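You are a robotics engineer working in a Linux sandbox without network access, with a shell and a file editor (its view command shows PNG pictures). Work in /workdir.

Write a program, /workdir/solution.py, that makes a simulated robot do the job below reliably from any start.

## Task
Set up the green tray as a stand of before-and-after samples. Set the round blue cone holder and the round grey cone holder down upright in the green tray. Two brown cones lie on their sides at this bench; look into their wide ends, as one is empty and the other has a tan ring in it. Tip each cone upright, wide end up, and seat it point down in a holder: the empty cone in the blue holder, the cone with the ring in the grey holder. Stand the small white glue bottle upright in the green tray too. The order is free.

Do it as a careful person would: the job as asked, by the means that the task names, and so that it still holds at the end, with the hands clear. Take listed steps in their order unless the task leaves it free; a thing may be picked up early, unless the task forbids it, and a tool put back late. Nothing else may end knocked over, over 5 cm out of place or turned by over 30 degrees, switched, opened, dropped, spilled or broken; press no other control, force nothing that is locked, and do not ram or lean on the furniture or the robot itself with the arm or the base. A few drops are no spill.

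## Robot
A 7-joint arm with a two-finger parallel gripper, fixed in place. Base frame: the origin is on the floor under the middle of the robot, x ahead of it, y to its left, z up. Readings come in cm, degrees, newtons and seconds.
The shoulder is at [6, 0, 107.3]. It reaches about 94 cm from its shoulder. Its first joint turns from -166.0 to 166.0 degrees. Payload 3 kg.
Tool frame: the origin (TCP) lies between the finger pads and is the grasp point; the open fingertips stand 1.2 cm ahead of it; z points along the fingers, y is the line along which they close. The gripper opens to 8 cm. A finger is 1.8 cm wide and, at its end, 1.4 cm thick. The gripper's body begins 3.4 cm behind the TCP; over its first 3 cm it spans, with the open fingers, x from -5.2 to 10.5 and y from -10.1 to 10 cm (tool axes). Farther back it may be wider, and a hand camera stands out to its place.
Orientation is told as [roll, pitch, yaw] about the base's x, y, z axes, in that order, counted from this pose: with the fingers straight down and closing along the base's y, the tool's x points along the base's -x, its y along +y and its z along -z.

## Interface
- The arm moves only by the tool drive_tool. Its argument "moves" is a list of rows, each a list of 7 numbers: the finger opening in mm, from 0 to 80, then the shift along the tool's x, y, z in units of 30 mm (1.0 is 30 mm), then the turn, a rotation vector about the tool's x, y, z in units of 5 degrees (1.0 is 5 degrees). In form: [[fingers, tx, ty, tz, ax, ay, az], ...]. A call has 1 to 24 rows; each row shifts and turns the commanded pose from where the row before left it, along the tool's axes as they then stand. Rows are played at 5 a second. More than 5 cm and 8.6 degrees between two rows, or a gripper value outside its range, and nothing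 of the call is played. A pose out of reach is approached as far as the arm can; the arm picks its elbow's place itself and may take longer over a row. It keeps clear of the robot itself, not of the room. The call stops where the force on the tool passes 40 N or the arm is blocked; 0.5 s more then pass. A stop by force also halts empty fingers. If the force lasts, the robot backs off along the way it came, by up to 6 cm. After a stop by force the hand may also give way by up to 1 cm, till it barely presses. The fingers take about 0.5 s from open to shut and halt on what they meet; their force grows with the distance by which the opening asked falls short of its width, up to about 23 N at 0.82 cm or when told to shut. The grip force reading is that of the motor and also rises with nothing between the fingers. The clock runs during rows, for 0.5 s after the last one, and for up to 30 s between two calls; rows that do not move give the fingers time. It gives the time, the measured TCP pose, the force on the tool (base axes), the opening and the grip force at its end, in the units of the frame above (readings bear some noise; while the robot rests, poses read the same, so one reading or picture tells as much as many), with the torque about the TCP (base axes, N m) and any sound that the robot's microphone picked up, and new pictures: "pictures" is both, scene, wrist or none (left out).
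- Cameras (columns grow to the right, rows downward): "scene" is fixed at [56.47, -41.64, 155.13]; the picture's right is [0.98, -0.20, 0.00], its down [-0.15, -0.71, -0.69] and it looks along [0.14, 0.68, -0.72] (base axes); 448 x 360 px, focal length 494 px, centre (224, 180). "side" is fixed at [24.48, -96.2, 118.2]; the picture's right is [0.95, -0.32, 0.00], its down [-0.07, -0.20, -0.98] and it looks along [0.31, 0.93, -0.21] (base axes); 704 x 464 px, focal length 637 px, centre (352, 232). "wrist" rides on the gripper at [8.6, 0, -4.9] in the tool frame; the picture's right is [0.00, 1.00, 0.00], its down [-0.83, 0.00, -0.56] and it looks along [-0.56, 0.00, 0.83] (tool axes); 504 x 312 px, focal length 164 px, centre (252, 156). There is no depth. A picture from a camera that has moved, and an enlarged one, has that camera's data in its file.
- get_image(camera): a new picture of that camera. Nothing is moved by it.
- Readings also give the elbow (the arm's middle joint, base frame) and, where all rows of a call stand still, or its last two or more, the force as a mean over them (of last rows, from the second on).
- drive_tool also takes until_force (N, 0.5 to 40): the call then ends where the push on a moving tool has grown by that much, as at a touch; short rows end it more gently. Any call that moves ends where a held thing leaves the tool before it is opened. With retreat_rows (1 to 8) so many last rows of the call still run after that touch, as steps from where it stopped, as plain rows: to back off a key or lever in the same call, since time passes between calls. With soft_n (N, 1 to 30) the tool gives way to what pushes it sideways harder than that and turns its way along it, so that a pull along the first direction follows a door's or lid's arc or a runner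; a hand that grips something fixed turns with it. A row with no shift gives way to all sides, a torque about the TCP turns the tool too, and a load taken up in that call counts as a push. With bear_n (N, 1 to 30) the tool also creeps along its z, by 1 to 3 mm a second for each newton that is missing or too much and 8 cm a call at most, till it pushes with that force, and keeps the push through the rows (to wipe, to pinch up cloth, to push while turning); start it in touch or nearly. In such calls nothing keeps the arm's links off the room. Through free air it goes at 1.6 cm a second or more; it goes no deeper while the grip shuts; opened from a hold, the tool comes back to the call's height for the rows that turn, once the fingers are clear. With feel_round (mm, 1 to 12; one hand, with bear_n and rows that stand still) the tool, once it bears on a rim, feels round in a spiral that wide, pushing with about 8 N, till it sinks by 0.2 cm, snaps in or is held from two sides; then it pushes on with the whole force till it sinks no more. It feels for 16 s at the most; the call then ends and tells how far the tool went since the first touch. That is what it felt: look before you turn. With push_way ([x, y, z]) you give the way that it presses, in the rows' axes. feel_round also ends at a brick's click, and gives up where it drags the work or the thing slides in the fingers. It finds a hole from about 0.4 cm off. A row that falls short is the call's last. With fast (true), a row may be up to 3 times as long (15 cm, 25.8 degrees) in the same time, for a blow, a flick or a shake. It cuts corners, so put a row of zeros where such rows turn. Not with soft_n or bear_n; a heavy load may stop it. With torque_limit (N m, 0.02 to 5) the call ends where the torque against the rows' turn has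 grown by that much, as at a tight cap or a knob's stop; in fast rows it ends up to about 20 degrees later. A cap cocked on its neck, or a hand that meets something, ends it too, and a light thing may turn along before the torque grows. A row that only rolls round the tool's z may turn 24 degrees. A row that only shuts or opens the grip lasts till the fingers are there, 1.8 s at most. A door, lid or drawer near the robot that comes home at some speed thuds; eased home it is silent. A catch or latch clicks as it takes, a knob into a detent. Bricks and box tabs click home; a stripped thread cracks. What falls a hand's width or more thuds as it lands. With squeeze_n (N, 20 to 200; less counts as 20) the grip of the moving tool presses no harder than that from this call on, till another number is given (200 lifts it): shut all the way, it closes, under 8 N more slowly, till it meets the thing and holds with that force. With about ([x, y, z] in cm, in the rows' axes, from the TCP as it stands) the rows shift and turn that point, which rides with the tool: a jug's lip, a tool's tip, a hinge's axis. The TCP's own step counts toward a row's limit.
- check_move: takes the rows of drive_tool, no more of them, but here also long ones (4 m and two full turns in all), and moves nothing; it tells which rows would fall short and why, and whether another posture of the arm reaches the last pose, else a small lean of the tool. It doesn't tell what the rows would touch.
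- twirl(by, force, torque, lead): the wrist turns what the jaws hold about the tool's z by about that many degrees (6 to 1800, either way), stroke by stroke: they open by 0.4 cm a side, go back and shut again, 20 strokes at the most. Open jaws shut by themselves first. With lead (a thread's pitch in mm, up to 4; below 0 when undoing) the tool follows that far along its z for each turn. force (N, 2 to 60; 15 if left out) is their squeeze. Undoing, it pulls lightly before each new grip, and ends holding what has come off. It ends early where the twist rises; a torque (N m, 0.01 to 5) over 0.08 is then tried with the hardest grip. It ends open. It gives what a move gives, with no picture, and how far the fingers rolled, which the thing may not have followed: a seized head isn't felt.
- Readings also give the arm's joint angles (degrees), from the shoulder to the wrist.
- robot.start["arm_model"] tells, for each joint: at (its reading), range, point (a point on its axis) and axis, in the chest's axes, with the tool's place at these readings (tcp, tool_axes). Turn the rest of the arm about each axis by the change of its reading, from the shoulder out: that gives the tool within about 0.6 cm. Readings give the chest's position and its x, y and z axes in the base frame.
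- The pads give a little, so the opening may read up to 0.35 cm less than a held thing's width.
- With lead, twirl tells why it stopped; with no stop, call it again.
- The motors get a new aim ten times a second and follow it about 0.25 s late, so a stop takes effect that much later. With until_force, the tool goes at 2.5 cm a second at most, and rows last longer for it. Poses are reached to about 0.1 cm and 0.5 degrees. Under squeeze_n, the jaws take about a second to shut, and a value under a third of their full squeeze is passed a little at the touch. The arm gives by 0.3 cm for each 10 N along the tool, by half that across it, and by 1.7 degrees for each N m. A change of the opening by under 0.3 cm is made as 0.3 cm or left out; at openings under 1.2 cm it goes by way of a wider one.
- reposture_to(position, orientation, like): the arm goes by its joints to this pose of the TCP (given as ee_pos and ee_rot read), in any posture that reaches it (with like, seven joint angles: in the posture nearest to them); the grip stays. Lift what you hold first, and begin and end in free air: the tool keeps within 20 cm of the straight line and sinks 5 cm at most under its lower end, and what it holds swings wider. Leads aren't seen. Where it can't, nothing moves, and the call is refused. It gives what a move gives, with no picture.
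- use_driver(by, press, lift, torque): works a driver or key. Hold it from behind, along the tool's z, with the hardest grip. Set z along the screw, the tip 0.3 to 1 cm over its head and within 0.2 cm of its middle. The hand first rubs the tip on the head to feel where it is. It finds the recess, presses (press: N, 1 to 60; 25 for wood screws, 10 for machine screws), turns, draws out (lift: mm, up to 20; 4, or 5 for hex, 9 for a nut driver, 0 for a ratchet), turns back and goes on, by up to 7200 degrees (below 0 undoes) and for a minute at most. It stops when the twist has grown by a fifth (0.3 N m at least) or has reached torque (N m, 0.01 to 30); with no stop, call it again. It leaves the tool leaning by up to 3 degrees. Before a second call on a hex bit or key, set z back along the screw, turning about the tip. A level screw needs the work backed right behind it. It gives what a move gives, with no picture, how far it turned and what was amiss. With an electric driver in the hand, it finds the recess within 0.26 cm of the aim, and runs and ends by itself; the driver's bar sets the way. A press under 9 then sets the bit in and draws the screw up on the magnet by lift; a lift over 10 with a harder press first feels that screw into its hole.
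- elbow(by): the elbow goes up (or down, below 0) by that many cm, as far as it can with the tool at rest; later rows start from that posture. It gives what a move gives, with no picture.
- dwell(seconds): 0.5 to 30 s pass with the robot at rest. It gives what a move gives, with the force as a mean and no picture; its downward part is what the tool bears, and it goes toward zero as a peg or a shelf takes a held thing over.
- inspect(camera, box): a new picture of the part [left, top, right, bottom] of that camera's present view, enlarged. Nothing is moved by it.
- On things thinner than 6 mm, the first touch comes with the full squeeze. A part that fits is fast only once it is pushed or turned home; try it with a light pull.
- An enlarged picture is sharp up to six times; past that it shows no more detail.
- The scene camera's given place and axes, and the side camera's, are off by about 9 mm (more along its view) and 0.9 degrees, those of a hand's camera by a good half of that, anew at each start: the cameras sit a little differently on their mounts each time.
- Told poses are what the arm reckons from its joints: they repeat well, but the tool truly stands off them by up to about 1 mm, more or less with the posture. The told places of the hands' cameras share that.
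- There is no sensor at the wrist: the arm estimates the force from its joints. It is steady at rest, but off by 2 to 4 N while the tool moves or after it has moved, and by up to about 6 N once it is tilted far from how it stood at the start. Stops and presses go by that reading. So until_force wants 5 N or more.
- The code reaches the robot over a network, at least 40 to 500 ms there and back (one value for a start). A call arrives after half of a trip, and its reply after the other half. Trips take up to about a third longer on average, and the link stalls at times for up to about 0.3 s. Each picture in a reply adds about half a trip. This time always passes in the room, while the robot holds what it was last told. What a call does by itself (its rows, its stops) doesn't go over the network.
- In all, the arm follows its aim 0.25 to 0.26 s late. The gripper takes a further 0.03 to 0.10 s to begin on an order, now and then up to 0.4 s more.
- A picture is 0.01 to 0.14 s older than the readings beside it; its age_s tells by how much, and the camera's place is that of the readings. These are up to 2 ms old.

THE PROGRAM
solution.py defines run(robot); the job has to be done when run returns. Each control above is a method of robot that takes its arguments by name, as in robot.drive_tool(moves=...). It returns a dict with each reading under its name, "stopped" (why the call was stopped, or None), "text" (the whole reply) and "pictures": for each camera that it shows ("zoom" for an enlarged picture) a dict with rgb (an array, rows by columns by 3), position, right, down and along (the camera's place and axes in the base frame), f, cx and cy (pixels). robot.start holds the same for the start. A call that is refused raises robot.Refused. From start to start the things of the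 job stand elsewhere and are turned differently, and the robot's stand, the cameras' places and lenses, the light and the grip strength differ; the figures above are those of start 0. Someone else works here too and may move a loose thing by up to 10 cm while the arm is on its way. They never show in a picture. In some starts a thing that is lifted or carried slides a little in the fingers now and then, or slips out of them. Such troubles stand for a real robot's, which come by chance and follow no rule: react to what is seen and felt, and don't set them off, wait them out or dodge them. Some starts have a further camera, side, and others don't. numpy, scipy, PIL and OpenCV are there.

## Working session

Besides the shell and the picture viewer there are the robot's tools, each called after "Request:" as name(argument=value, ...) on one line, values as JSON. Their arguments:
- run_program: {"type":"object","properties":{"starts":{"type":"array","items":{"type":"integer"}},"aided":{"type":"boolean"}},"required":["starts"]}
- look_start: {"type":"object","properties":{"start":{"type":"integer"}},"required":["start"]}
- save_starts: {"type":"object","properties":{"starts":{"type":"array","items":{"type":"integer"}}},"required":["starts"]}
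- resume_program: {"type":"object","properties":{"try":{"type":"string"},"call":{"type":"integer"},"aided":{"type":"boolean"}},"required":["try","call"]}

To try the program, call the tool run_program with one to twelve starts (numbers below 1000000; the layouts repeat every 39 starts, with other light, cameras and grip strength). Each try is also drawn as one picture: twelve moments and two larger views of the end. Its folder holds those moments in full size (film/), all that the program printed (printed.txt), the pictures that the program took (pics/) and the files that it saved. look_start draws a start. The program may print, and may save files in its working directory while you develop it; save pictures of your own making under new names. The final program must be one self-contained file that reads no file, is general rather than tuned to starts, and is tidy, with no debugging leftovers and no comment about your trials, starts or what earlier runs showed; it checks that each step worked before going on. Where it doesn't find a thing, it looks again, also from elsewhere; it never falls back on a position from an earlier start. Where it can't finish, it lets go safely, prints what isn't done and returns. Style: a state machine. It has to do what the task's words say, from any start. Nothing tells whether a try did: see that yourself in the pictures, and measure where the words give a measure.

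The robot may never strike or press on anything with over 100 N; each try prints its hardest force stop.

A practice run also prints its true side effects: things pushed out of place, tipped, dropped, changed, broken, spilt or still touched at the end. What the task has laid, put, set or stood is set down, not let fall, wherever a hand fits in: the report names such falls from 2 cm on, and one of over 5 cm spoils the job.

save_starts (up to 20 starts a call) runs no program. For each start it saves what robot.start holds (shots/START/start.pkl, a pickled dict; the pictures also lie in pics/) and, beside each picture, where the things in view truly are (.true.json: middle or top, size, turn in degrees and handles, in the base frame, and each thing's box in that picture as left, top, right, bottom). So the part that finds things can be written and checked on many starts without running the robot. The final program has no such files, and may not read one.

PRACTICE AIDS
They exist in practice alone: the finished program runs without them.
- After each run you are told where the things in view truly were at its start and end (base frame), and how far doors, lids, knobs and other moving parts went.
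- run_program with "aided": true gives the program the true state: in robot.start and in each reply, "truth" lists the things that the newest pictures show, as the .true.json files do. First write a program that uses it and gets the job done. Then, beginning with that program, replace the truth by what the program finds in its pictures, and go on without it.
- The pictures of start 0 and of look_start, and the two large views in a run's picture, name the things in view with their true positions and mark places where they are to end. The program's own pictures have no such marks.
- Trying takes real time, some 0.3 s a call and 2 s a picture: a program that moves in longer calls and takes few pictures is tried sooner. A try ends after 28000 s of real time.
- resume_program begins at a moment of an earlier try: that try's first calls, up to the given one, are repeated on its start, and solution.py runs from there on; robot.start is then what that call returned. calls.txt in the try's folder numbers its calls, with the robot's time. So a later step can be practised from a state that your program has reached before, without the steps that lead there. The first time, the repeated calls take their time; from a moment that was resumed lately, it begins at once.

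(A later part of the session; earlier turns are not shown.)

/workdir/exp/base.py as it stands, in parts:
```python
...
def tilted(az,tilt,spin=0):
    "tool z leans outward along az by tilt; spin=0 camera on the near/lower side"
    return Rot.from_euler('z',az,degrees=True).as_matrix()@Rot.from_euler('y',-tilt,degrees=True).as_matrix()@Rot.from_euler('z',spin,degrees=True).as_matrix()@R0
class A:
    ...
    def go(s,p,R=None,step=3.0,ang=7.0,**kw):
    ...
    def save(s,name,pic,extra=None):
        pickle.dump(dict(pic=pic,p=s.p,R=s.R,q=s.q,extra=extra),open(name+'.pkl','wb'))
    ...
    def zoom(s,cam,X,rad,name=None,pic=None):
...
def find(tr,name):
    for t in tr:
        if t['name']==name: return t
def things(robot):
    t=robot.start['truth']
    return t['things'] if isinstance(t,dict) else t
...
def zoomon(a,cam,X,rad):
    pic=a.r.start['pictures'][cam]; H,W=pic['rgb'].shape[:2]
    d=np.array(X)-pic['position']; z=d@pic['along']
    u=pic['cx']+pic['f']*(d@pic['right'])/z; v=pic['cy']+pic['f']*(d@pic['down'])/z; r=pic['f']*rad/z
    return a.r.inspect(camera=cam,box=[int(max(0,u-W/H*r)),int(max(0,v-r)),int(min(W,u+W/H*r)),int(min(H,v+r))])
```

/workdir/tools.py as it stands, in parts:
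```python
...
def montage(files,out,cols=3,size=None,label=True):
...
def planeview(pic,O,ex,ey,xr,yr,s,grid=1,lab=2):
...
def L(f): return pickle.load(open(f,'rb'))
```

Request:
run_program(starts=[39,40,41,42,43,44,45,46,47,48,49,50], aided=true)

```text
start 39: the program ran to its end; ended at 7 s after 10 calls; force stops 0; side effects: none; picture: runs/007_start39/film.png
truly, at the start (base frame, cm): cone holder middle [92.5, 20.8, 77.6], turned -44.0 degrees; green packing tray top [53.3, 32.1, 75.4], turned -47.0 degrees; cone holder middle [80.0, 23.6, 77.6], turned 64.0 degrees; brown cone middle [70.6, 6.6, 76.8], turned 30.0 degrees; blue cone holder top [92.5, 20.8, 75.5], turned -44.0 degrees; finished cone middle [44.3, 31.1, 77.2], turned 128.0 degrees; grey cone holder top [80.0, 23.6, 75.5], turned 64.0 degrees; glue bottle middle [96.2, 8.8, 80.4], turned 178.0 degrees; green packing tray middle [53.3, 32.1, 77.5], turned -47.0 degrees
truly, at the end (base frame, cm): cone holder middle [92.5, 20.8, 77.6], turned -44.0 degrees; green packing tray top [53.3, 32.1, 75.4], turned -47.0 degrees; cone holder middle [80.0, 23.6, 77.6], turned 64.0 degrees; brown cone middle [70.6, 6.6, 76.8], turned 30.0 degrees; blue cone holder top [92.5, 20.8, 75.5], turned -44.0 degrees; finished cone middle [44.3, 31.1, 77.2], turned 128.0 degrees; grey cone holder top [80.0, 23.6, 75.5], turned 64.0 degrees; glue bottle middle [96.2, 8.8, 80.4], turned 178.0 degrees; green packing tray middle [53.3, 32.1, 77.5], turned -47.0 degrees; black backpack middle [42.7, 62.8, 82.5], turned -45.0 degrees; tied cable coil middle [67.5, 61.9, 75.8], turned -105.0 degrees

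start 40: the program ran to its end; ended at 7 s after 10 calls; force stops 0; side effects: none; picture: runs/007_start40/film.png
truly, at the start (base frame, cm): cone holder middle [32.9, 81.1, 77.6], turned -172.0 degrees; green packing tray top [13.0, 71.0, 75.4], turned 0.0 degrees; cone holder middle [33.0, 61.0, 77.6], turned 0.0 degrees; brown cone middle [45.2, 59.6, 76.8], turned 75.0 degrees; blue cone holder top [32.9, 81.1, 75.5], turned -172.0 degrees; finished cone middle [7.6, 63.7, 77.2], turned 175.0 degrees; grey cone holder top [33.0, 61.0, 75.5], turned 0.0 degrees; glue bottle middle [50.5, 79.1, 80.4], turned -26.0 degrees
truly, at the end (base frame, cm): cone holder middle [32.9, 81.1, 77.6], turned -172.0 degrees; green packing tray top [13.0, 71.0, 75.4], turned 0.0 degrees; cone holder middle [33.0, 61.0, 77.6], turned 0.0 degrees; brown cone middle [45.2, 59.6, 76.8], turned 75.0 degrees; blue cone holder top [32.9, 81.1, 75.5], turned -172.0 degrees; finished cone middle [7.6, 63.7, 77.2], turned 175.0 degrees; grey cone holder top [33.0, 61.0, 75.5], turned 0.0 degrees; glue bottle middle [50.5, 79.1, 80.4], turned -26.0 degrees; green packing tray middle [13.0, 71.0, 77.5], turned 0.0 degrees; black backpack middle [-14.2, 79.6, 82.5], turned 0.0 degrees; backpack strap middle [-11.2, 53.6, 67.6]

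start 41: the program ran to its end; ended at 9 s after 10 calls; force stops 0; side effects: none; picture: runs/007_start41/film.png
truly, at the start (base frame, cm): cone holder middle [37.1, 75.2, 77.6], turned 98.0 degrees; green packing tray top [13.0, 66.0, 75.4], turned 0.0 degrees; cone holder middle [33.0, 56.0, 77.6], turned 0.0 degrees; brown cone middle [45.2, 54.6, 76.8], turned 75.0 degrees; blue cone holder top [37.1, 75.2, 75.5], turned 98.0 degrees; finished cone middle [7.6, 58.7, 77.2], turned 175.0 degrees; grey cone holder top [33.0, 56.0, 75.5], turned 0.0 degrees; glue bottle middle [48.7, 64.5, 80.4], turned -42.0 degrees; green packing tray middle [13.0, 66.0, 77.5], turned 0.0 degrees; backpack strap middle [-11.2, 48.6, 67.6]; black backpack middle [-14.2, 74.6, 82.5], turned 0.0 degrees
truly, at the end (base frame, cm): cone holder middle [37.1, 75.2, 77.6], turned 98.0 degrees; green packing tray top [13.0, 66.0, 75.4], turned 0.0 degrees; cone holder middle [33.0, 56.0, 77.6], turned 0.0 degrees; brown cone middle [45.2, 54.6, 76.8], turned 75.0 degrees; blue cone holder top [37.1, 75.2, 75.5], turned 98.0 degrees; finished cone middle [7.6, 58.7, 77.2], turned 175.0 degrees; grey cone holder top [33.0, 56.0, 75.5], turned 0.0 degrees; glue bottle middle [48.7, 64.5, 80.4], turned -42.0 degrees; tan ring middle [74.0, 56.6, 77.1], turned -74.0 degrees; tan ring middle [73.6, 58.5, 77.5], turned -117.0 degrees; tan ring middle [74.6, 53.6, 75.8], turned 169.0 degrees

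start 42: the program ran to its end; ended at 9 s after 10 calls; force stops 0; side effects: none; picture: runs/007_start42/film.png
truly, at the start (base frame, cm): cone holder middle [83.9, 21.8, 77.6], turned -107.0 degrees; green packing tray top [55.9, 37.5, 75.4], turned -45.0 degrees; cone holder middle [61.4, 16.5, 77.6], turned -32.0 degrees; brown cone middle [70.6, 6.6, 76.8], turned 30.0 degrees; blue cone holder top [83.9, 21.8, 75.5], turned -107.0 degrees; finished cone middle [46.9, 36.1, 77.2], turned 130.0 degrees; grey cone holder top [61.4, 16.5, 75.5], turned -32.0 degrees; glue bottle middle [93.5, 11.5, 80.4], turned 81.0 degrees; green packing tray middle [55.9, 37.5, 77.5], turned -45.0 degrees
truly, at the end (base frame, cm): cone holder middle [83.9, 21.8, 77.6], turned -107.0 degrees; green packing tray top [55.9, 37.5, 75.4], turned -45.0 degrees; cone holder middle [61.4, 16.5, 77.6], turned -32.0 degrees; brown cone middle [70.6, 6.6, 76.8], turned 30.0 degrees; blue cone holder top [83.9, 21.8, 75.5], turned -107.0 degrees; finished cone middle [46.9, 36.1, 77.2], turned 130.0 degrees; grey cone holder top [61.4, 16.5, 75.5], turned -32.0 degrees; glue bottle middle [93.5, 11.5, 80.4], turned 81.0 degrees; green packing tray middle [55.9, 37.5, 77.5], turned -45.0 degrees; black backpack middle [42.7, 62.8, 82.5], turned -45.0 degrees; tied cable coil middle [67.5, 61.9, 75.8], turned -105.0 degrees

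start 43: the program ran to its end; ended at 8 s after 10 calls; force stops 0; side effects: none; picture: runs/007_start43/film.png
truly, at the start (base frame, cm): cone holder middle [83.9, 33.6, 77.6], turned 0.0 degrees; green packing tray top [55.9, 37.5, 75.4], turned -45.0 degrees; cone holder middle [74.0, 23.8, 77.6], turned 149.0 degrees; brown cone middle [70.6, 6.6, 76.8], turned 30.0 degrees; blue cone holder top [83.9, 33.6, 75.5], turned 0.0 degrees; finished cone middle [46.9, 36.1, 77.2], turned 130.0 degrees; grey cone holder top [74.0, 23.8, 75.5], turned 149.0 degrees; glue bottle middle [95.9, 7.1, 80.4], turned 28.0 degrees
truly, at the end (base frame, cm): cone holder middle [83.9, 33.6, 77.6], turned 0.0 degrees; green packing tray top [55.9, 37.5, 75.4], turned -45.0 degrees; cone holder middle [74.0, 23.8, 77.6], turned 149.0 degrees; brown cone middle [70.6, 6.6, 76.8], turned 30.0 degrees; blue cone holder top [83.9, 33.6, 75.5], turned 0.0 degrees; finished cone middle [46.9, 36.1, 77.2], turned 130.0 degrees; grey cone holder top [74.0, 23.8, 75.5], turned 149.0 degrees; glue bottle middle [95.9, 7.1, 80.4], turned 28.0 degrees; green packing tray middle [55.9, 37.5, 77.5], turned -45.0 degrees; black backpack middle [42.7, 62.8, 82.5], turned -45.0 degrees; tied cable coil middle [67.5, 61.9, 75.8], turned -105.0 degrees

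start 44: the program ran to its end; ended at 10 s after 10 calls; force stops 0; side effects: none; picture: runs/007_start44/film.png
truly, at the start (base frame, cm): cone holder middle [92.8, 22.0, 77.6], turned 95.0 degrees; green packing tray top [59.3, 41.6, 75.4], turned -46.0 degrees; cone holder middle [67.2, 23.1, 77.6], turned -46.0 degrees; brown cone middle [77.7, 13.7, 76.8], turned 30.0 degrees; blue cone holder top [92.8, 22.0, 75.5], turned 95.0 degrees; finished cone middle [50.2, 40.4, 77.2], turned 129.0 degrees; grey cone holder top [67.2, 23.1, 75.5], turned -46.0 degrees; glue bottle middle [90.2, 4.5, 80.4], turned 27.0 degrees; green packing tray middle [59.3, 41.6, 77.5], turned -46.0 degrees
truly, at the end (base frame, cm): cone holder middle [92.8, 22.0, 77.6], turned 95.0 degrees; green packing tray top [59.3, 41.6, 75.4], turned -46.0 degrees; cone holder middle [67.2, 23.1, 77.6], turned -46.0 degrees; brown cone middle [77.7, 13.7, 76.8], turned 30.0 degrees; blue cone holder top [92.8, 22.0, 75.5], turned 95.0 degrees; finished cone middle [50.2, 40.4, 77.2], turned 129.0 degrees; grey cone holder top [67.2, 23.1, 75.5], turned -46.0 degrees; glue bottle middle [90.2, 4.5, 80.4], turned 27.0 degrees

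start 45: the program ran to its end; ended at 10 s after 10 calls; force stops 0; side effects: none; picture: runs/007_start45/film.png
truly, at the start (base frame, cm): cone holder middle [55.6, 71.5, 77.6], turned 10.0 degrees; green packing tray top [17.9, 69.0, 75.4], turned 84.0 degrees; cone holder middle [43.3, 69.0, 77.6], turned 160.0 degrees; brown cone middle [45.2, 54.6, 76.8], turned 75.0 degrees; blue cone holder top [55.6, 71.5, 75.5], turned 10.0 degrees; finished cone middle [24.6, 62.9, 77.2], turned -101.0 degrees; grey cone holder top [43.3, 69.0, 75.5], turned 160.0 degrees; glue bottle middle [63.8, 51.1, 80.4], turned 0.0 degrees; green packing tray middle [17.9, 69.0, 77.5], turned 84.0 degrees; black backpack middle [-14.2, 74.6, 82.5], turned 0.0 degrees; backpack strap middle [-11.2, 48.6, 67.6]
truly, at the end (base frame, cm): cone holder middle [55.6, 71.5, 77.6], turned 10.0 degrees; green packing tray top [17.9, 69.0, 75.4], turned 84.0 degrees; cone holder middle [43.3, 69.0, 77.6], turned 160.0 degrees; brown cone middle [45.2, 54.6, 76.8], turned 75.0 degrees; blue cone holder top [55.6, 71.5, 75.5], turned 10.0 degrees; finished cone middle [24.6, 62.9, 77.2], turned -101.0 degrees; grey cone holder top [43.3, 69.0, 75.5], turned 160.0 degrees; glue bottle middle [63.8, 51.1, 80.4], turned 0.0 degrees; tan ring middle [74.6, 53.6, 75.8], turned 169.0 degrees; tan ring middle [74.0, 56.6, 77.1], turned -74.0 degrees; tan ring middle [73.6, 58.5, 77.5], turned -117.0 degrees

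start 46: the program ran to its end; ended at 7 s after 10 calls; force stops 0; side effects: none; picture: runs/007_start46/film.png
truly, at the start (base frame, cm): cone holder middle [36.7, 79.4, 77.6], turned -148.0 degrees; green packing tray top [13.0, 66.0, 75.4], turned 0.0 degrees; cone holder middle [33.0, 56.0, 77.6], turned 0.0 degrees; brown cone middle [45.2, 54.6, 76.8], turned 75.0 degrees; blue cone holder top [36.7, 79.4, 75.5], turned -148.0 degrees; finished cone middle [7.6, 58.7, 77.2], turned 175.0 degrees; grey cone holder top [33.0, 56.0, 75.5], turned 0.0 degrees; glue bottle middle [65.3, 65.3, 80.4], turned 57.0 degrees
truly, at the end (base frame, cm): cone holder middle [36.7, 79.4, 77.6], turned -148.0 degrees; green packing tray top [13.0, 66.0, 75.4], turned 0.0 degrees; cone holder middle [33.0, 56.0, 77.6], turned 0.0 degrees; brown cone middle [45.2, 54.6, 76.8], turned 75.0 degrees; blue cone holder top [36.7, 79.4, 75.5], turned -148.0 degrees; finished cone middle [7.6, 58.7, 77.2], turned 175.0 degrees; grey cone holder top [33.0, 56.0, 75.5], turned 0.0 degrees; glue bottle middle [65.3, 65.3, 80.4], turned 57.0 degrees; green packing tray middle [13.0, 66.0, 77.5], turned 0.0 degrees; black backpack middle [-14.2, 74.6, 82.5], turned 0.0 degrees

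start 47: the program ran to its end; ended at 9 s after 10 calls; force stops 0; side effects: none; picture: runs/007_start47/film.png
truly, at the start (base frame, cm): cone holder middle [96.2, 13.6, 77.6], turned -27.0 degrees; green packing tray top [55.8, 37.5, 75.4], turned -45.0 degrees; cone holder middle [62.9, 16.3, 77.6], turned -45.0 degrees; brown cone middle [70.6, 6.7, 76.8], turned 30.0 degrees; blue cone holder top [96.2, 13.6, 75.5], turned -27.0 degrees; finished cone middle [46.9, 36.2, 77.2], turned 130.0 degrees; grey cone holder top [62.9, 16.3, 75.5], turned -45.0 degrees; glue bottle middle [87.0, -0.8, 80.4], turned 148.0 degrees; green packing tray middle [55.8, 37.5, 77.5], turned -45.0 degrees; backpack strap middle [26.4, 42.3, 67.6]; black backpack middle [42.7, 62.8, 82.5], turned -45.0 degrees; backpack strap middle [20.3, 48.2, 64.6]
truly, at the end (base frame, cm): cone holder middle [96.2, 13.6, 77.6], turned -27.0 degrees; green packing tray top [55.8, 37.5, 75.4], turned -45.0 degrees; cone holder middle [62.9, 16.3, 77.6], turned -45.0 degrees; brown cone middle [70.6, 6.7, 76.8], turned 30.0 degrees; blue cone holder top [96.2, 13.6, 75.5], turned -27.0 degrees; finished cone middle [46.9, 36.2, 77.2], turned 130.0 degrees; grey cone holder top [62.9, 16.3, 75.5], turned -45.0 degrees; glue bottle middle [87.0, -0.8, 80.4], turned 148.0 degrees; tan ring middle [92.3, -12.3, 77.1], turned -119.0 degrees; tan ring middle [93.4, -10.6, 77.5], turned -162.0 degrees; tan ring middle [90.6, -14.8, 75.8], turned 124.0 degrees; tan ring middle [97.2, -7.4, 77.3], turned 146.0 degrees

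start 48: the program ran to its end; ended at 7 s after 10 calls; force stops 0; side effects: none; picture: runs/007_start48/film.png
truly, at the start (base frame, cm): cone holder middle [95.3, 12.7, 77.6], turned 19.0 degrees; green packing tray top [54.1, 32.7, 75.4], turned -129.0 degrees; cone holder middle [75.2, 19.9, 77.6], turned 151.0 degrees; brown cone middle [70.6, 6.6, 76.8], turned 30.0 degrees; blue cone holder top [95.3, 12.7, 75.5], turned 19.0 degrees; finished cone middle [51.8, 41.5, 77.2], turned 46.0 degrees; grey cone holder top [75.2, 19.9, 75.5], turned 151.0 degrees; glue bottle middle [77.1, -0.9, 80.4], turned -59.0 degrees; black backpack middle [42.7, 62.8, 82.5], turned -45.0 degrees; drill feed lever middle [23.6, 73.5, 111.5], turned to -0.0 degrees (shut 0.0, open 75.0); drill switch middle [11.1, 70.5, 106.4], turned to -12.0 degrees (shut -12.0, open 12.0); drill quill middle [14.8, 74.2, 102.0], slid to -0.0 (shut 0.0, open 4.6); drill chuck middle [14.8, 74.2, 95.0], turned to 0.0 degrees (shut 0.0, open 360.0); green packing tray middle [54.1, 32.7, 77.5], turned -129.0 degrees; backpack strap middle [26.4, 42.3, 67.6]; backpack strap middle [20.3, 48.2, 64.6]
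truly, at the end (base frame, cm): cone holder middle [95.3, 12.7, 77.6], turned 19.0 degrees; green packing tray top [54.1, 32.7, 75.4], turned -129.0 degrees; cone holder middle [75.2, 19.9, 77.6], turned 151.0 degrees; brown cone middle [70.6, 6.6, 76.8], turned 30.0 degrees; blue cone holder top [95.3, 12.7, 75.5], turned 19.0 degrees; finished cone middle [51.8, 41.5, 77.2], turned 46.0 degrees; grey cone holder top [75.2, 19.9, 75.5], turned 151.0 degrees; glue bottle middle [77.1, -0.9, 80.4], turned -59.0 degrees; tan ring middle [92.3, -12.3, 77.1], turned -119.0 degrees; tan ring middle [93.4, -10.7, 77.5], turned -162.0 degrees; tan ring middle [90.6, -14.9, 75.8], turned 124.0 degrees; tan ring middle [97.2, -7.5, 77.3], turned 146.0 degrees
truly, parts that move: drill feed lever turns from 0 (shut) to 75 (open) degrees: -0 at the start, -0 to -0 on the way, -0 at the end; drill switch turns from -12 (shut) to 12 (open) degrees: -12 at the start, -12 to -12 on the way, -12 at the end; drill quill slides from 0 (shut) to 46 (open) mm: -0 at the start, -0 to -0 on the way, -0 at the end; drill chuck turns from 0 (shut) to 360 (open) degrees: 0 at the start, 0 to 0 on the way, 0 at the end

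start 49: the program ran to its end; ended at 7 s after 10 calls; force stops 0; side effects: none; picture: runs/007_start49/film.png
truly, at the start (base frame, cm): cone holder middle [42.8, 72.2, 77.6], turned 80.0 degrees; green packing tray top [11.9, 72.4, 75.4], turned 180.0 degrees; cone holder middle [33.0, 61.0, 77.6], turned 0.0 degrees; brown cone middle [45.2, 59.6, 76.8], turned 75.0 degrees; blue cone holder top [42.8, 72.2, 75.5], turned 80.0 degrees; finished cone middle [17.4, 79.7, 77.2], turned -5.0 degrees; grey cone holder top [33.0, 61.0, 75.5], turned 0.0 degrees; glue bottle middle [56.0, 72.5, 80.4], turned -173.0 degrees
truly, at the end (base frame, cm): cone holder middle [42.8, 72.2, 77.6], turned 80.0 degrees; green packing tray top [11.9, 72.4, 75.4], turned 180.0 degrees; cone holder middle [33.0, 61.0, 77.6], turned 0.0 degrees; brown cone middle [45.2, 59.6, 76.8], turned 75.0 degrees; blue cone holder top [42.8, 72.2, 75.5], turned 80.0 degrees; finished cone middle [17.4, 79.7, 77.2], turned -5.0 degrees; grey cone holder top [33.0, 61.0, 75.5], turned 0.0 degrees; glue bottle middle [56.0, 72.5, 80.4], turned -173.0 degrees; green packing tray middle [11.9, 72.4, 77.5], turned 180.0 degrees; black backpack middle [-14.2, 79.6, 82.5], turned 0.0 degrees; backpack strap middle [-11.2, 53.6, 67.6]

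start 50: the program ran to its end; ended at 10 s after 10 calls; force stops 0; side effects: none; picture: runs/007_start50/film.png
truly, at the start (base frame, cm): cone holder middle [33.1, 72.8, 77.6], turned 132.0 degrees; green packing tray top [13.0, 66.0, 75.4], turned 0.0 degrees; cone holder middle [32.1, 59.8, 77.6], turned -1.0 degrees; brown cone middle [45.2, 54.6, 76.8], turned 75.0 degrees; blue cone holder top [33.1, 72.8, 75.5], turned 132.0 degrees; finished cone middle [7.6, 58.7, 77.2], turned 175.0 degrees; grey cone holder top [32.1, 59.8, 75.5], turned -1.0 degrees; glue bottle middle [56.3, 74.7, 80.4], turned -147.0 degrees; drill switch middle [-42.0, 57.8, 106.4], turned to -12.0 degrees (shut -12.0, open 12.0); drill feed lever middle [-35.3, 68.7, 111.5], turned to -0.0 degrees (shut 0.0, open 75.0); drill quill middle [-42.0, 63.0, 102.0], slid to -0.0 (shut 0.0, open 4.6); drill chuck middle [-42.0, 63.0, 95.0], turned to 0.0 degrees (shut 0.0, open 360.0); backpack strap middle [-11.2, 48.6, 67.6]
truly, at the end (base frame, cm): cone holder middle [33.1, 72.8, 77.6], turned 132.0 degrees; green packing tray top [13.0, 66.0, 75.4], turned 0.0 degrees; cone holder middle [32.1, 59.8, 77.6], turned -1.0 degrees; brown cone middle [45.2, 54.6, 76.8], turned 75.0 degrees; blue cone holder top [33.1, 72.8, 75.5], turned 132.0 degrees; finished cone middle [7.6, 58.7, 77.2], turned 175.0 degrees; grey cone holder top [32.1, 59.8, 75.5], turned -1.0 degrees; glue bottle middle [56.3, 74.7, 80.4], turned -147.0 degrees; drill switch middle [-42.0, 57.8, 106.4], turned to -12.0 degrees (shut -12.0, open 12.0); drill feed lever middle [-35.3, 68.7, 111.5], turned to -0.0 degrees (shut 0.0, open 75.0); backpack strap middle [-11.2, 48.6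, 67.6]; black backpack middle [-14.2, 74.6, 82.5], turned 0.0 degrees; drill quill middle [-42.0, 63.0, 102.0], slid to -0.0 (shut 0.0, open 4.6); drill chuck middle [-42.0, 63.0, 95.0], turned to 0.0 degrees (shut 0.0, open 360.0)
truly, parts that move: drill switch turns from -12 (shut) to 12 (open) degrees: -12 at the start, -12 to -12 on the way, -12 at the end; drill feed lever turns from 0 (shut) to 75 (open) degrees: -0 at the start, -0 to -0 on the way, -0 at the end; drill quill slides from 0 (shut) to 46 (open) mm: -0 at the start, -0 to -0 on the way, -0 at the end; drill chuck turns from 0 (shut) to 360 (open) degrees: 0 at the start, 0 to 0 on the way, 0 at the end
```

```bash
cd /workdir; python3 -c "
from tools import *
ims=[]
for s in [39,42,45,46,47]:
    d=L(f'runs/007_start{s}/data.pkl'); print(s,list(d['start']['pictures']))
    for v in d['views']: ims.append(v['zoom']['rgb'][:,:,::-1].copy())
    ims.append(d['views'][1]['full']['rgb'][:,:,::-1].copy())
print(v['keys'],v['keys2'])
print([t for t in d['start']['truth'] if 'backpack' in t['name']][:2])
montage(ims,'v/a.png',4,(470,291))
print([list(L(f'runs/007_start{s}/data.pkl')['start']['pictures']) for s in range(39,51)])
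"
```

```text
39 ['scene', 'wrist', 'side']
42 ['scene', 'wrist', 'side']
45 ['scene', 'wrist', 'side']
46 ['scene', 'wrist', 'side']
47 ['scene', 'wrist', 'side']
['stopped', 'text', 'taken', 'truth', 'pictures'] ['stopped', 'text', '2.00 times; it has an f, cx and cy of its own', 'truth', 'pictures']
[{'name': 'backpack strap', 'centre': [26.4, 42.3, 67.6], 'corners': [[28.5, 46.5, 77.1], [28.5, 46.5, 77.1], [26.0, 41.6, 71.0], [26.0, 41.6, 71.0]], 'top_z': 77.2}, {'name': 'black backpack', 'centre': [42.7, 62.8, 82.5], 'size': [23.0, 45.3, 15.0], 'yaw': -45.0, 'tilt': 0, 'foot_top_z': [75.0, 90.0]}]
[['scene', 'wrist', 'side'], ['scene', 'wrist', 'side'], ['scene', 'wrist', 'side'], ['scene', 'wrist', 'side'], ['scene', 'wrist', 'side'], ['scene', 'wrist', 'side'], ['scene', 'wrist', 'side'], ['scene', 'wrist', 'side'], ['scene', 'wrist', 'side'], ['scene', 'wrist', 'side'], ['scene', 'wrist', 'side'], ['scene', 'wrist', 'side']]
```

View /workdir/v/a.png

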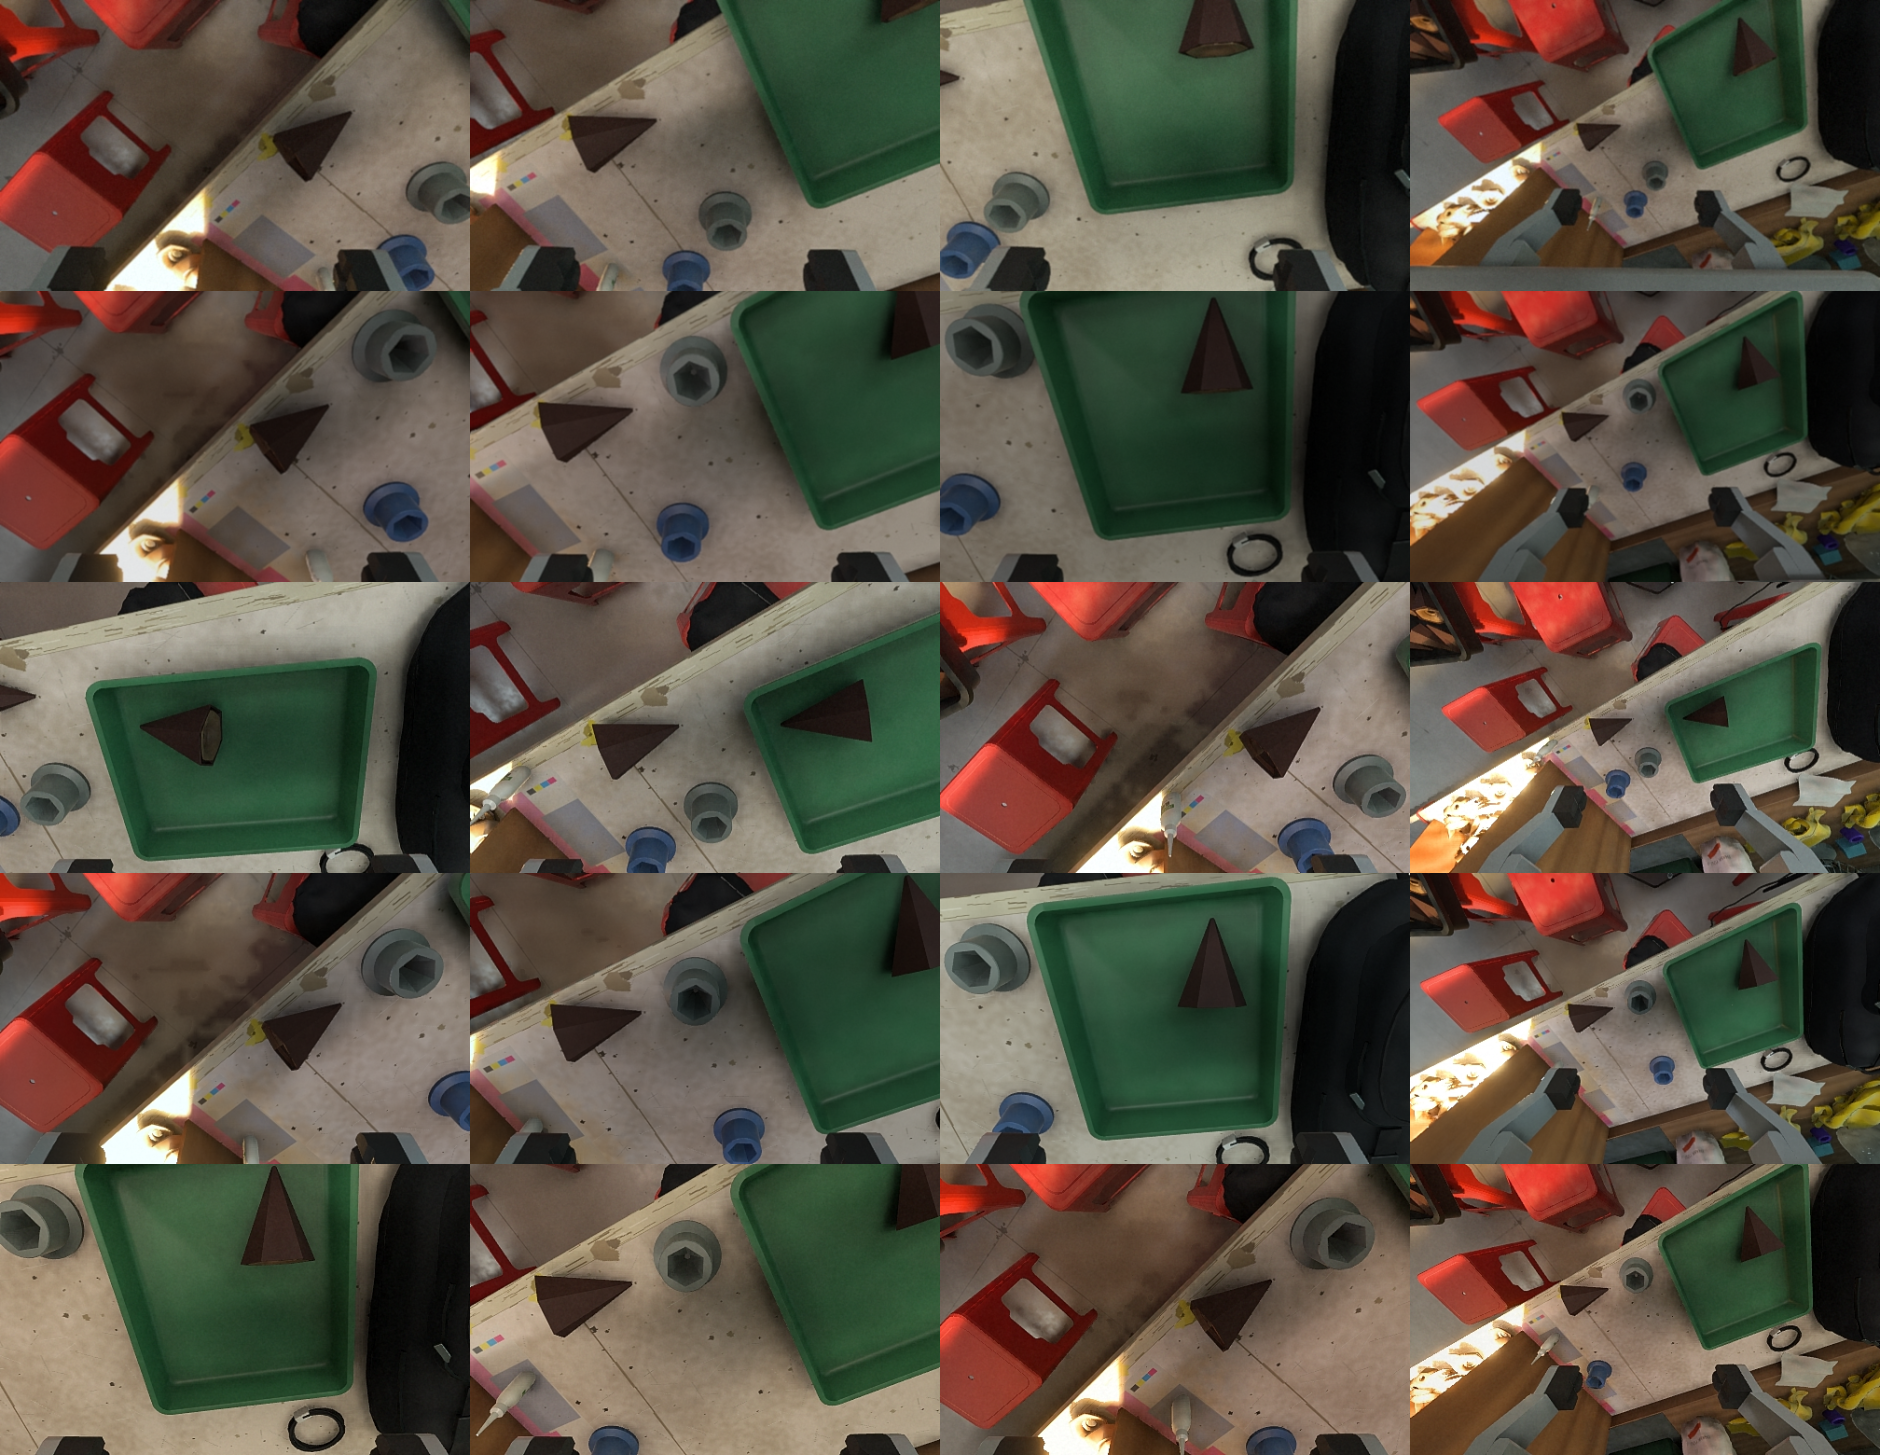

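```bash
cd /workdir; cat > exp/e5.py <<'E'
def run(robot):
    a=A(robot); T=things(robot)
    b=np.array(find(T,'glue bottle')['centre']); g=np.array(find(T,'grey cone holder')['top'])+[0,0,2]
    a.save('b_side',zoomon(a,'side',b,6.5)['pictures']['zoom'],b)
    a.save('b_scene',zoomon(a,'scene',b,6.5)['pictures']['zoom'],b)
    a.save('g_side',zoomon(a,'side',g,4.5)['pictures']['zoom'],g)
    a.save('t_side',zoomon(a,'side',[24,60,78],7)['pictures']['zoom'],g)
    def view(X,az,tilt,dist,name,rad=7,spin=0):
        R=tilted(az,tilt,spin); al=R@np.array([-.5624,0,.8268]); cam=X-al*dist
        p=cam-R@np.array([8.6,0,-4.9]); a.go(p,R); a.go(p,R); a.zoom('wrist',X,rad,name)
    view(np.array([13,62,78.]),83,-30,32,'tray',17)
    view(b,45,0,20,'b_w',7)
    a.go(a.p+[-5,-5,8]); a.go(a.p,tilted(45,30,90)); view(b,45,34,18,'b_top',3.5,180)
E
cat exp/base.py exp/e5.py > solution.py
```

```text
(no output)
```

Request:
run_program(starts=[18], aided=true)

```text
start 18: the program ran to its end; ended at 19 s after 18 calls; force stops 0; side effects: none; picture: runs/008_start18/film.png
truly, at the start (base frame, cm): cone holder middle [34.1, 85.8, 77.6], turned -15.0 degrees; green packing tray top [13.0, 66.0, 75.4], turned 0.0 degrees; cone holder middle [33.0, 56.0, 77.6], turned 0.0 degrees; brown cone middle [45.2, 54.6, 76.8], turned 75.0 degrees; blue cone holder top [34.1, 85.8, 75.5], turned -15.0 degrees; finished cone middle [7.6, 58.7, 77.2], turned 175.0 degrees; grey cone holder top [33.0, 56.0, 75.5], turned 0.0 degrees; glue bottle middle [55.8, 58.2, 80.4], turned -5.0 degrees; green packing tray middle [13.0, 66.0, 77.5], turned 0.0 degrees
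truly, at the end (base frame, cm): cone holder middle [34.1, 85.8, 77.6], turned -15.0 degrees; green packing tray top [13.0, 66.0, 75.4], turned 0.0 degrees; cone holder middle [33.0, 56.0, 77.6], turned 0.0 degrees; brown cone middle [45.2, 54.6, 76.8], turned 75.0 degrees; blue cone holder top [34.1, 85.8, 75.5], turned -15.0 degrees; finished cone middle [7.6, 58.7, 77.2], turned 175.0 degrees; grey cone holder top [33.0, 56.0, 75.5], turned 0.0 degrees; glue bottle middle [55.8, 58.2, 80.4], turned -5.0 degrees; tan ring middle [73.6, 58.5, 77.5], turned -117.0 degrees; tan ring middle [74.0, 56.6, 77.1], turned -74.0 degrees; tan ring middle [74.6, 53.6, 75.8], turned 169.0 degrees; tan ring middle [74.0, 63.5, 77.3], turned -169.0 degrees; tan ring middle [74.3, 63.9, 75.8], turned -62.0 degrees; tan ring middle [74.0, 70.1, 78.4], turned -160.0 degrees; tan ring middle [74.0, 70.1, 77.2], turned -158.0 degrees; tan ring middle [74.8, 72.6, 81.0], turned 101.0 degrees
go [ 13.3  64.6 101.4] err [0.06 0.01 0.02] 0.3 q [ 80.7  46.1   4.7  55.5  -2.3 108.4   1.6] F [-0.6, 0.1, -1.0] open 8.0 t 3.8
go [ 13.3  64.6 101.4] err [ 0.03 -0.   -0.06] 0.4 q [ 81.   46.6   4.5  54.8  -2.5 109.    2. ] F [-1.1, 0.2, -1.3] open 8.0 t 4.6
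zoom wrist [164, 68, 340, 244] {'position': array([ 12.73,  59.75, 109.78]), 'right': array([-0.9923,  0.1234, -0.0032]), 'down': array([0.1229, 0.9901, 0.0678]), 'along': array([ 0.0115,  0.0669, -0.9977]), 'f': 290.9, 'cx': 252.0, 'cy': 156.0, 'age_s': 0.026, 'rgb': (312, 504, 3)}
go [53.9 56.3 92. ] err [-0.07  0.03 -0.01] 0.4 q [54.5 43.5 -6.7 76.5  5.5 60.2  1.6] F [-0.9, -0.1, -1.3] open 8.0 t 8.5
go [53.9 56.3 92. ] err [0.03 0.04 0.1 ] 0.4 q [54.5 43.6 -6.8 76.2  5.5 60.3  2.1] F [0.1, -0.7, -0.5] open 8.0 t 9.3
zoom wrist [193, 97, 309, 213] {'position': array([47.85, 50.36, 96.89]), 'right': array([-0.7042,  0.71  ,  0.0009]), 'down': array([0.5867, 0.5812, 0.564 ]), 'along': array([ 0.3999,  0.3978, -0.8258]), 'f': 441.4, 'cx': 254.7, 'cy': 158.7, 'age_s': 0.025, 'rgb': (312, 504, 3)}
go [ 49.   51.4 100.1] err [-0.05 -0.04  0.02] 0.1 q [56.2 24.5 -7.1 95.3  3.5 60.1  3.2] F [0.8, -0.2, -2.0] open 8.0 t 11.0
go [ 48.9  51.3 100.2] err [ 0.05 -0.02  0.01] 0.5 q [ 46.6  15.4   2.9 120.2 -12.9  14.9 -74.4] F [-1.1, 0.4, -0.1] open 8.0 t 14.4
go [52.7 55.1 89.5] err [-0.02  0.02 -0.04] 0.3 q [  37.8   35.7    8.4  106.9  -44.6    5.1 -138.5] F [-0.7, -0.2, 0.4] open 8.0 t 17.6
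go [52.7 55.1 89.5] err [-0.05  0.01 -0.06] 0.2 q [  38.3   35.6    7.9  106.9  -44.9    5.3 -138.1] F [0.2, 0.6, -0.3] open 8.0 t 18.4
zoom wrist [220, 123, 284, 188] {'position': array([55.84, 58.33, 98.27]), 'right': array([ 0.7085, -0.7057,  0.0029]), 'down': array([-0.7057, -0.7085,  0.0056]), 'along': array([-0.0018, -0.0061, -1.    ]), 'f': 787.7, 'cx': 252.0, 'cy': 158.4, 'age_s': 0.051, 'rgb': (312, 504, 3)}
```

```bash
cd /workdir; python3 -c "
from tools import *
r='runs/008_start18/'
ims=[]
for n,xr,yr,s in [('b_side',(-4,4),(-7,7),55),('b_scene',(-4,4),(-7,7),55),('g_side',(-5,5),(-6,6),55)]:
    d=L(r+n+'.pkl'); X=np.array(d['extra'],float); v=X-d['pic']['position']; print(n,np.degrees(np.arctan2(v[1],v[0])),np.degrees(np.arcsin(v[2]/np.linalg.norm(v)))); v[2]=0; v/=np.linalg.norm(v); ex=np.array([v[1],-v[0],0])
    ims.append(planeview(d['pic'],X,ex,np.array([0,0,-1.]),xr,yr,s,1,1))
d=L(r+'tray.pkl'); ims.append(planeview(d['pic'],np.array([13,66,80.]),np.array([1,0,0.]),np.array([0,-1,0.]),(-14,14),(-17,17),20,1,2))
d=L(r+'b_top.pkl'); ims.append(planeview(d['pic'],np.array([55.8,58.2,80.]),np.array([1,0,0.]),np.array([0,-1,0.]),(-3.5,3.5),(-3.5,3.5),70,1,1))
ims.append(cv2.resize(L(r+'t_side.pkl')['pic']['rgb'][:,:,::-1].copy(),(560,369)))
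montage(ims,'v/a.png',3)
"
```

```text
b_side 104.9059065490377 -22.854769724631836
b_scene 110.80485751459005 -47.03762305059457
g_side 114.18710063186077 -23.045793988603307
```

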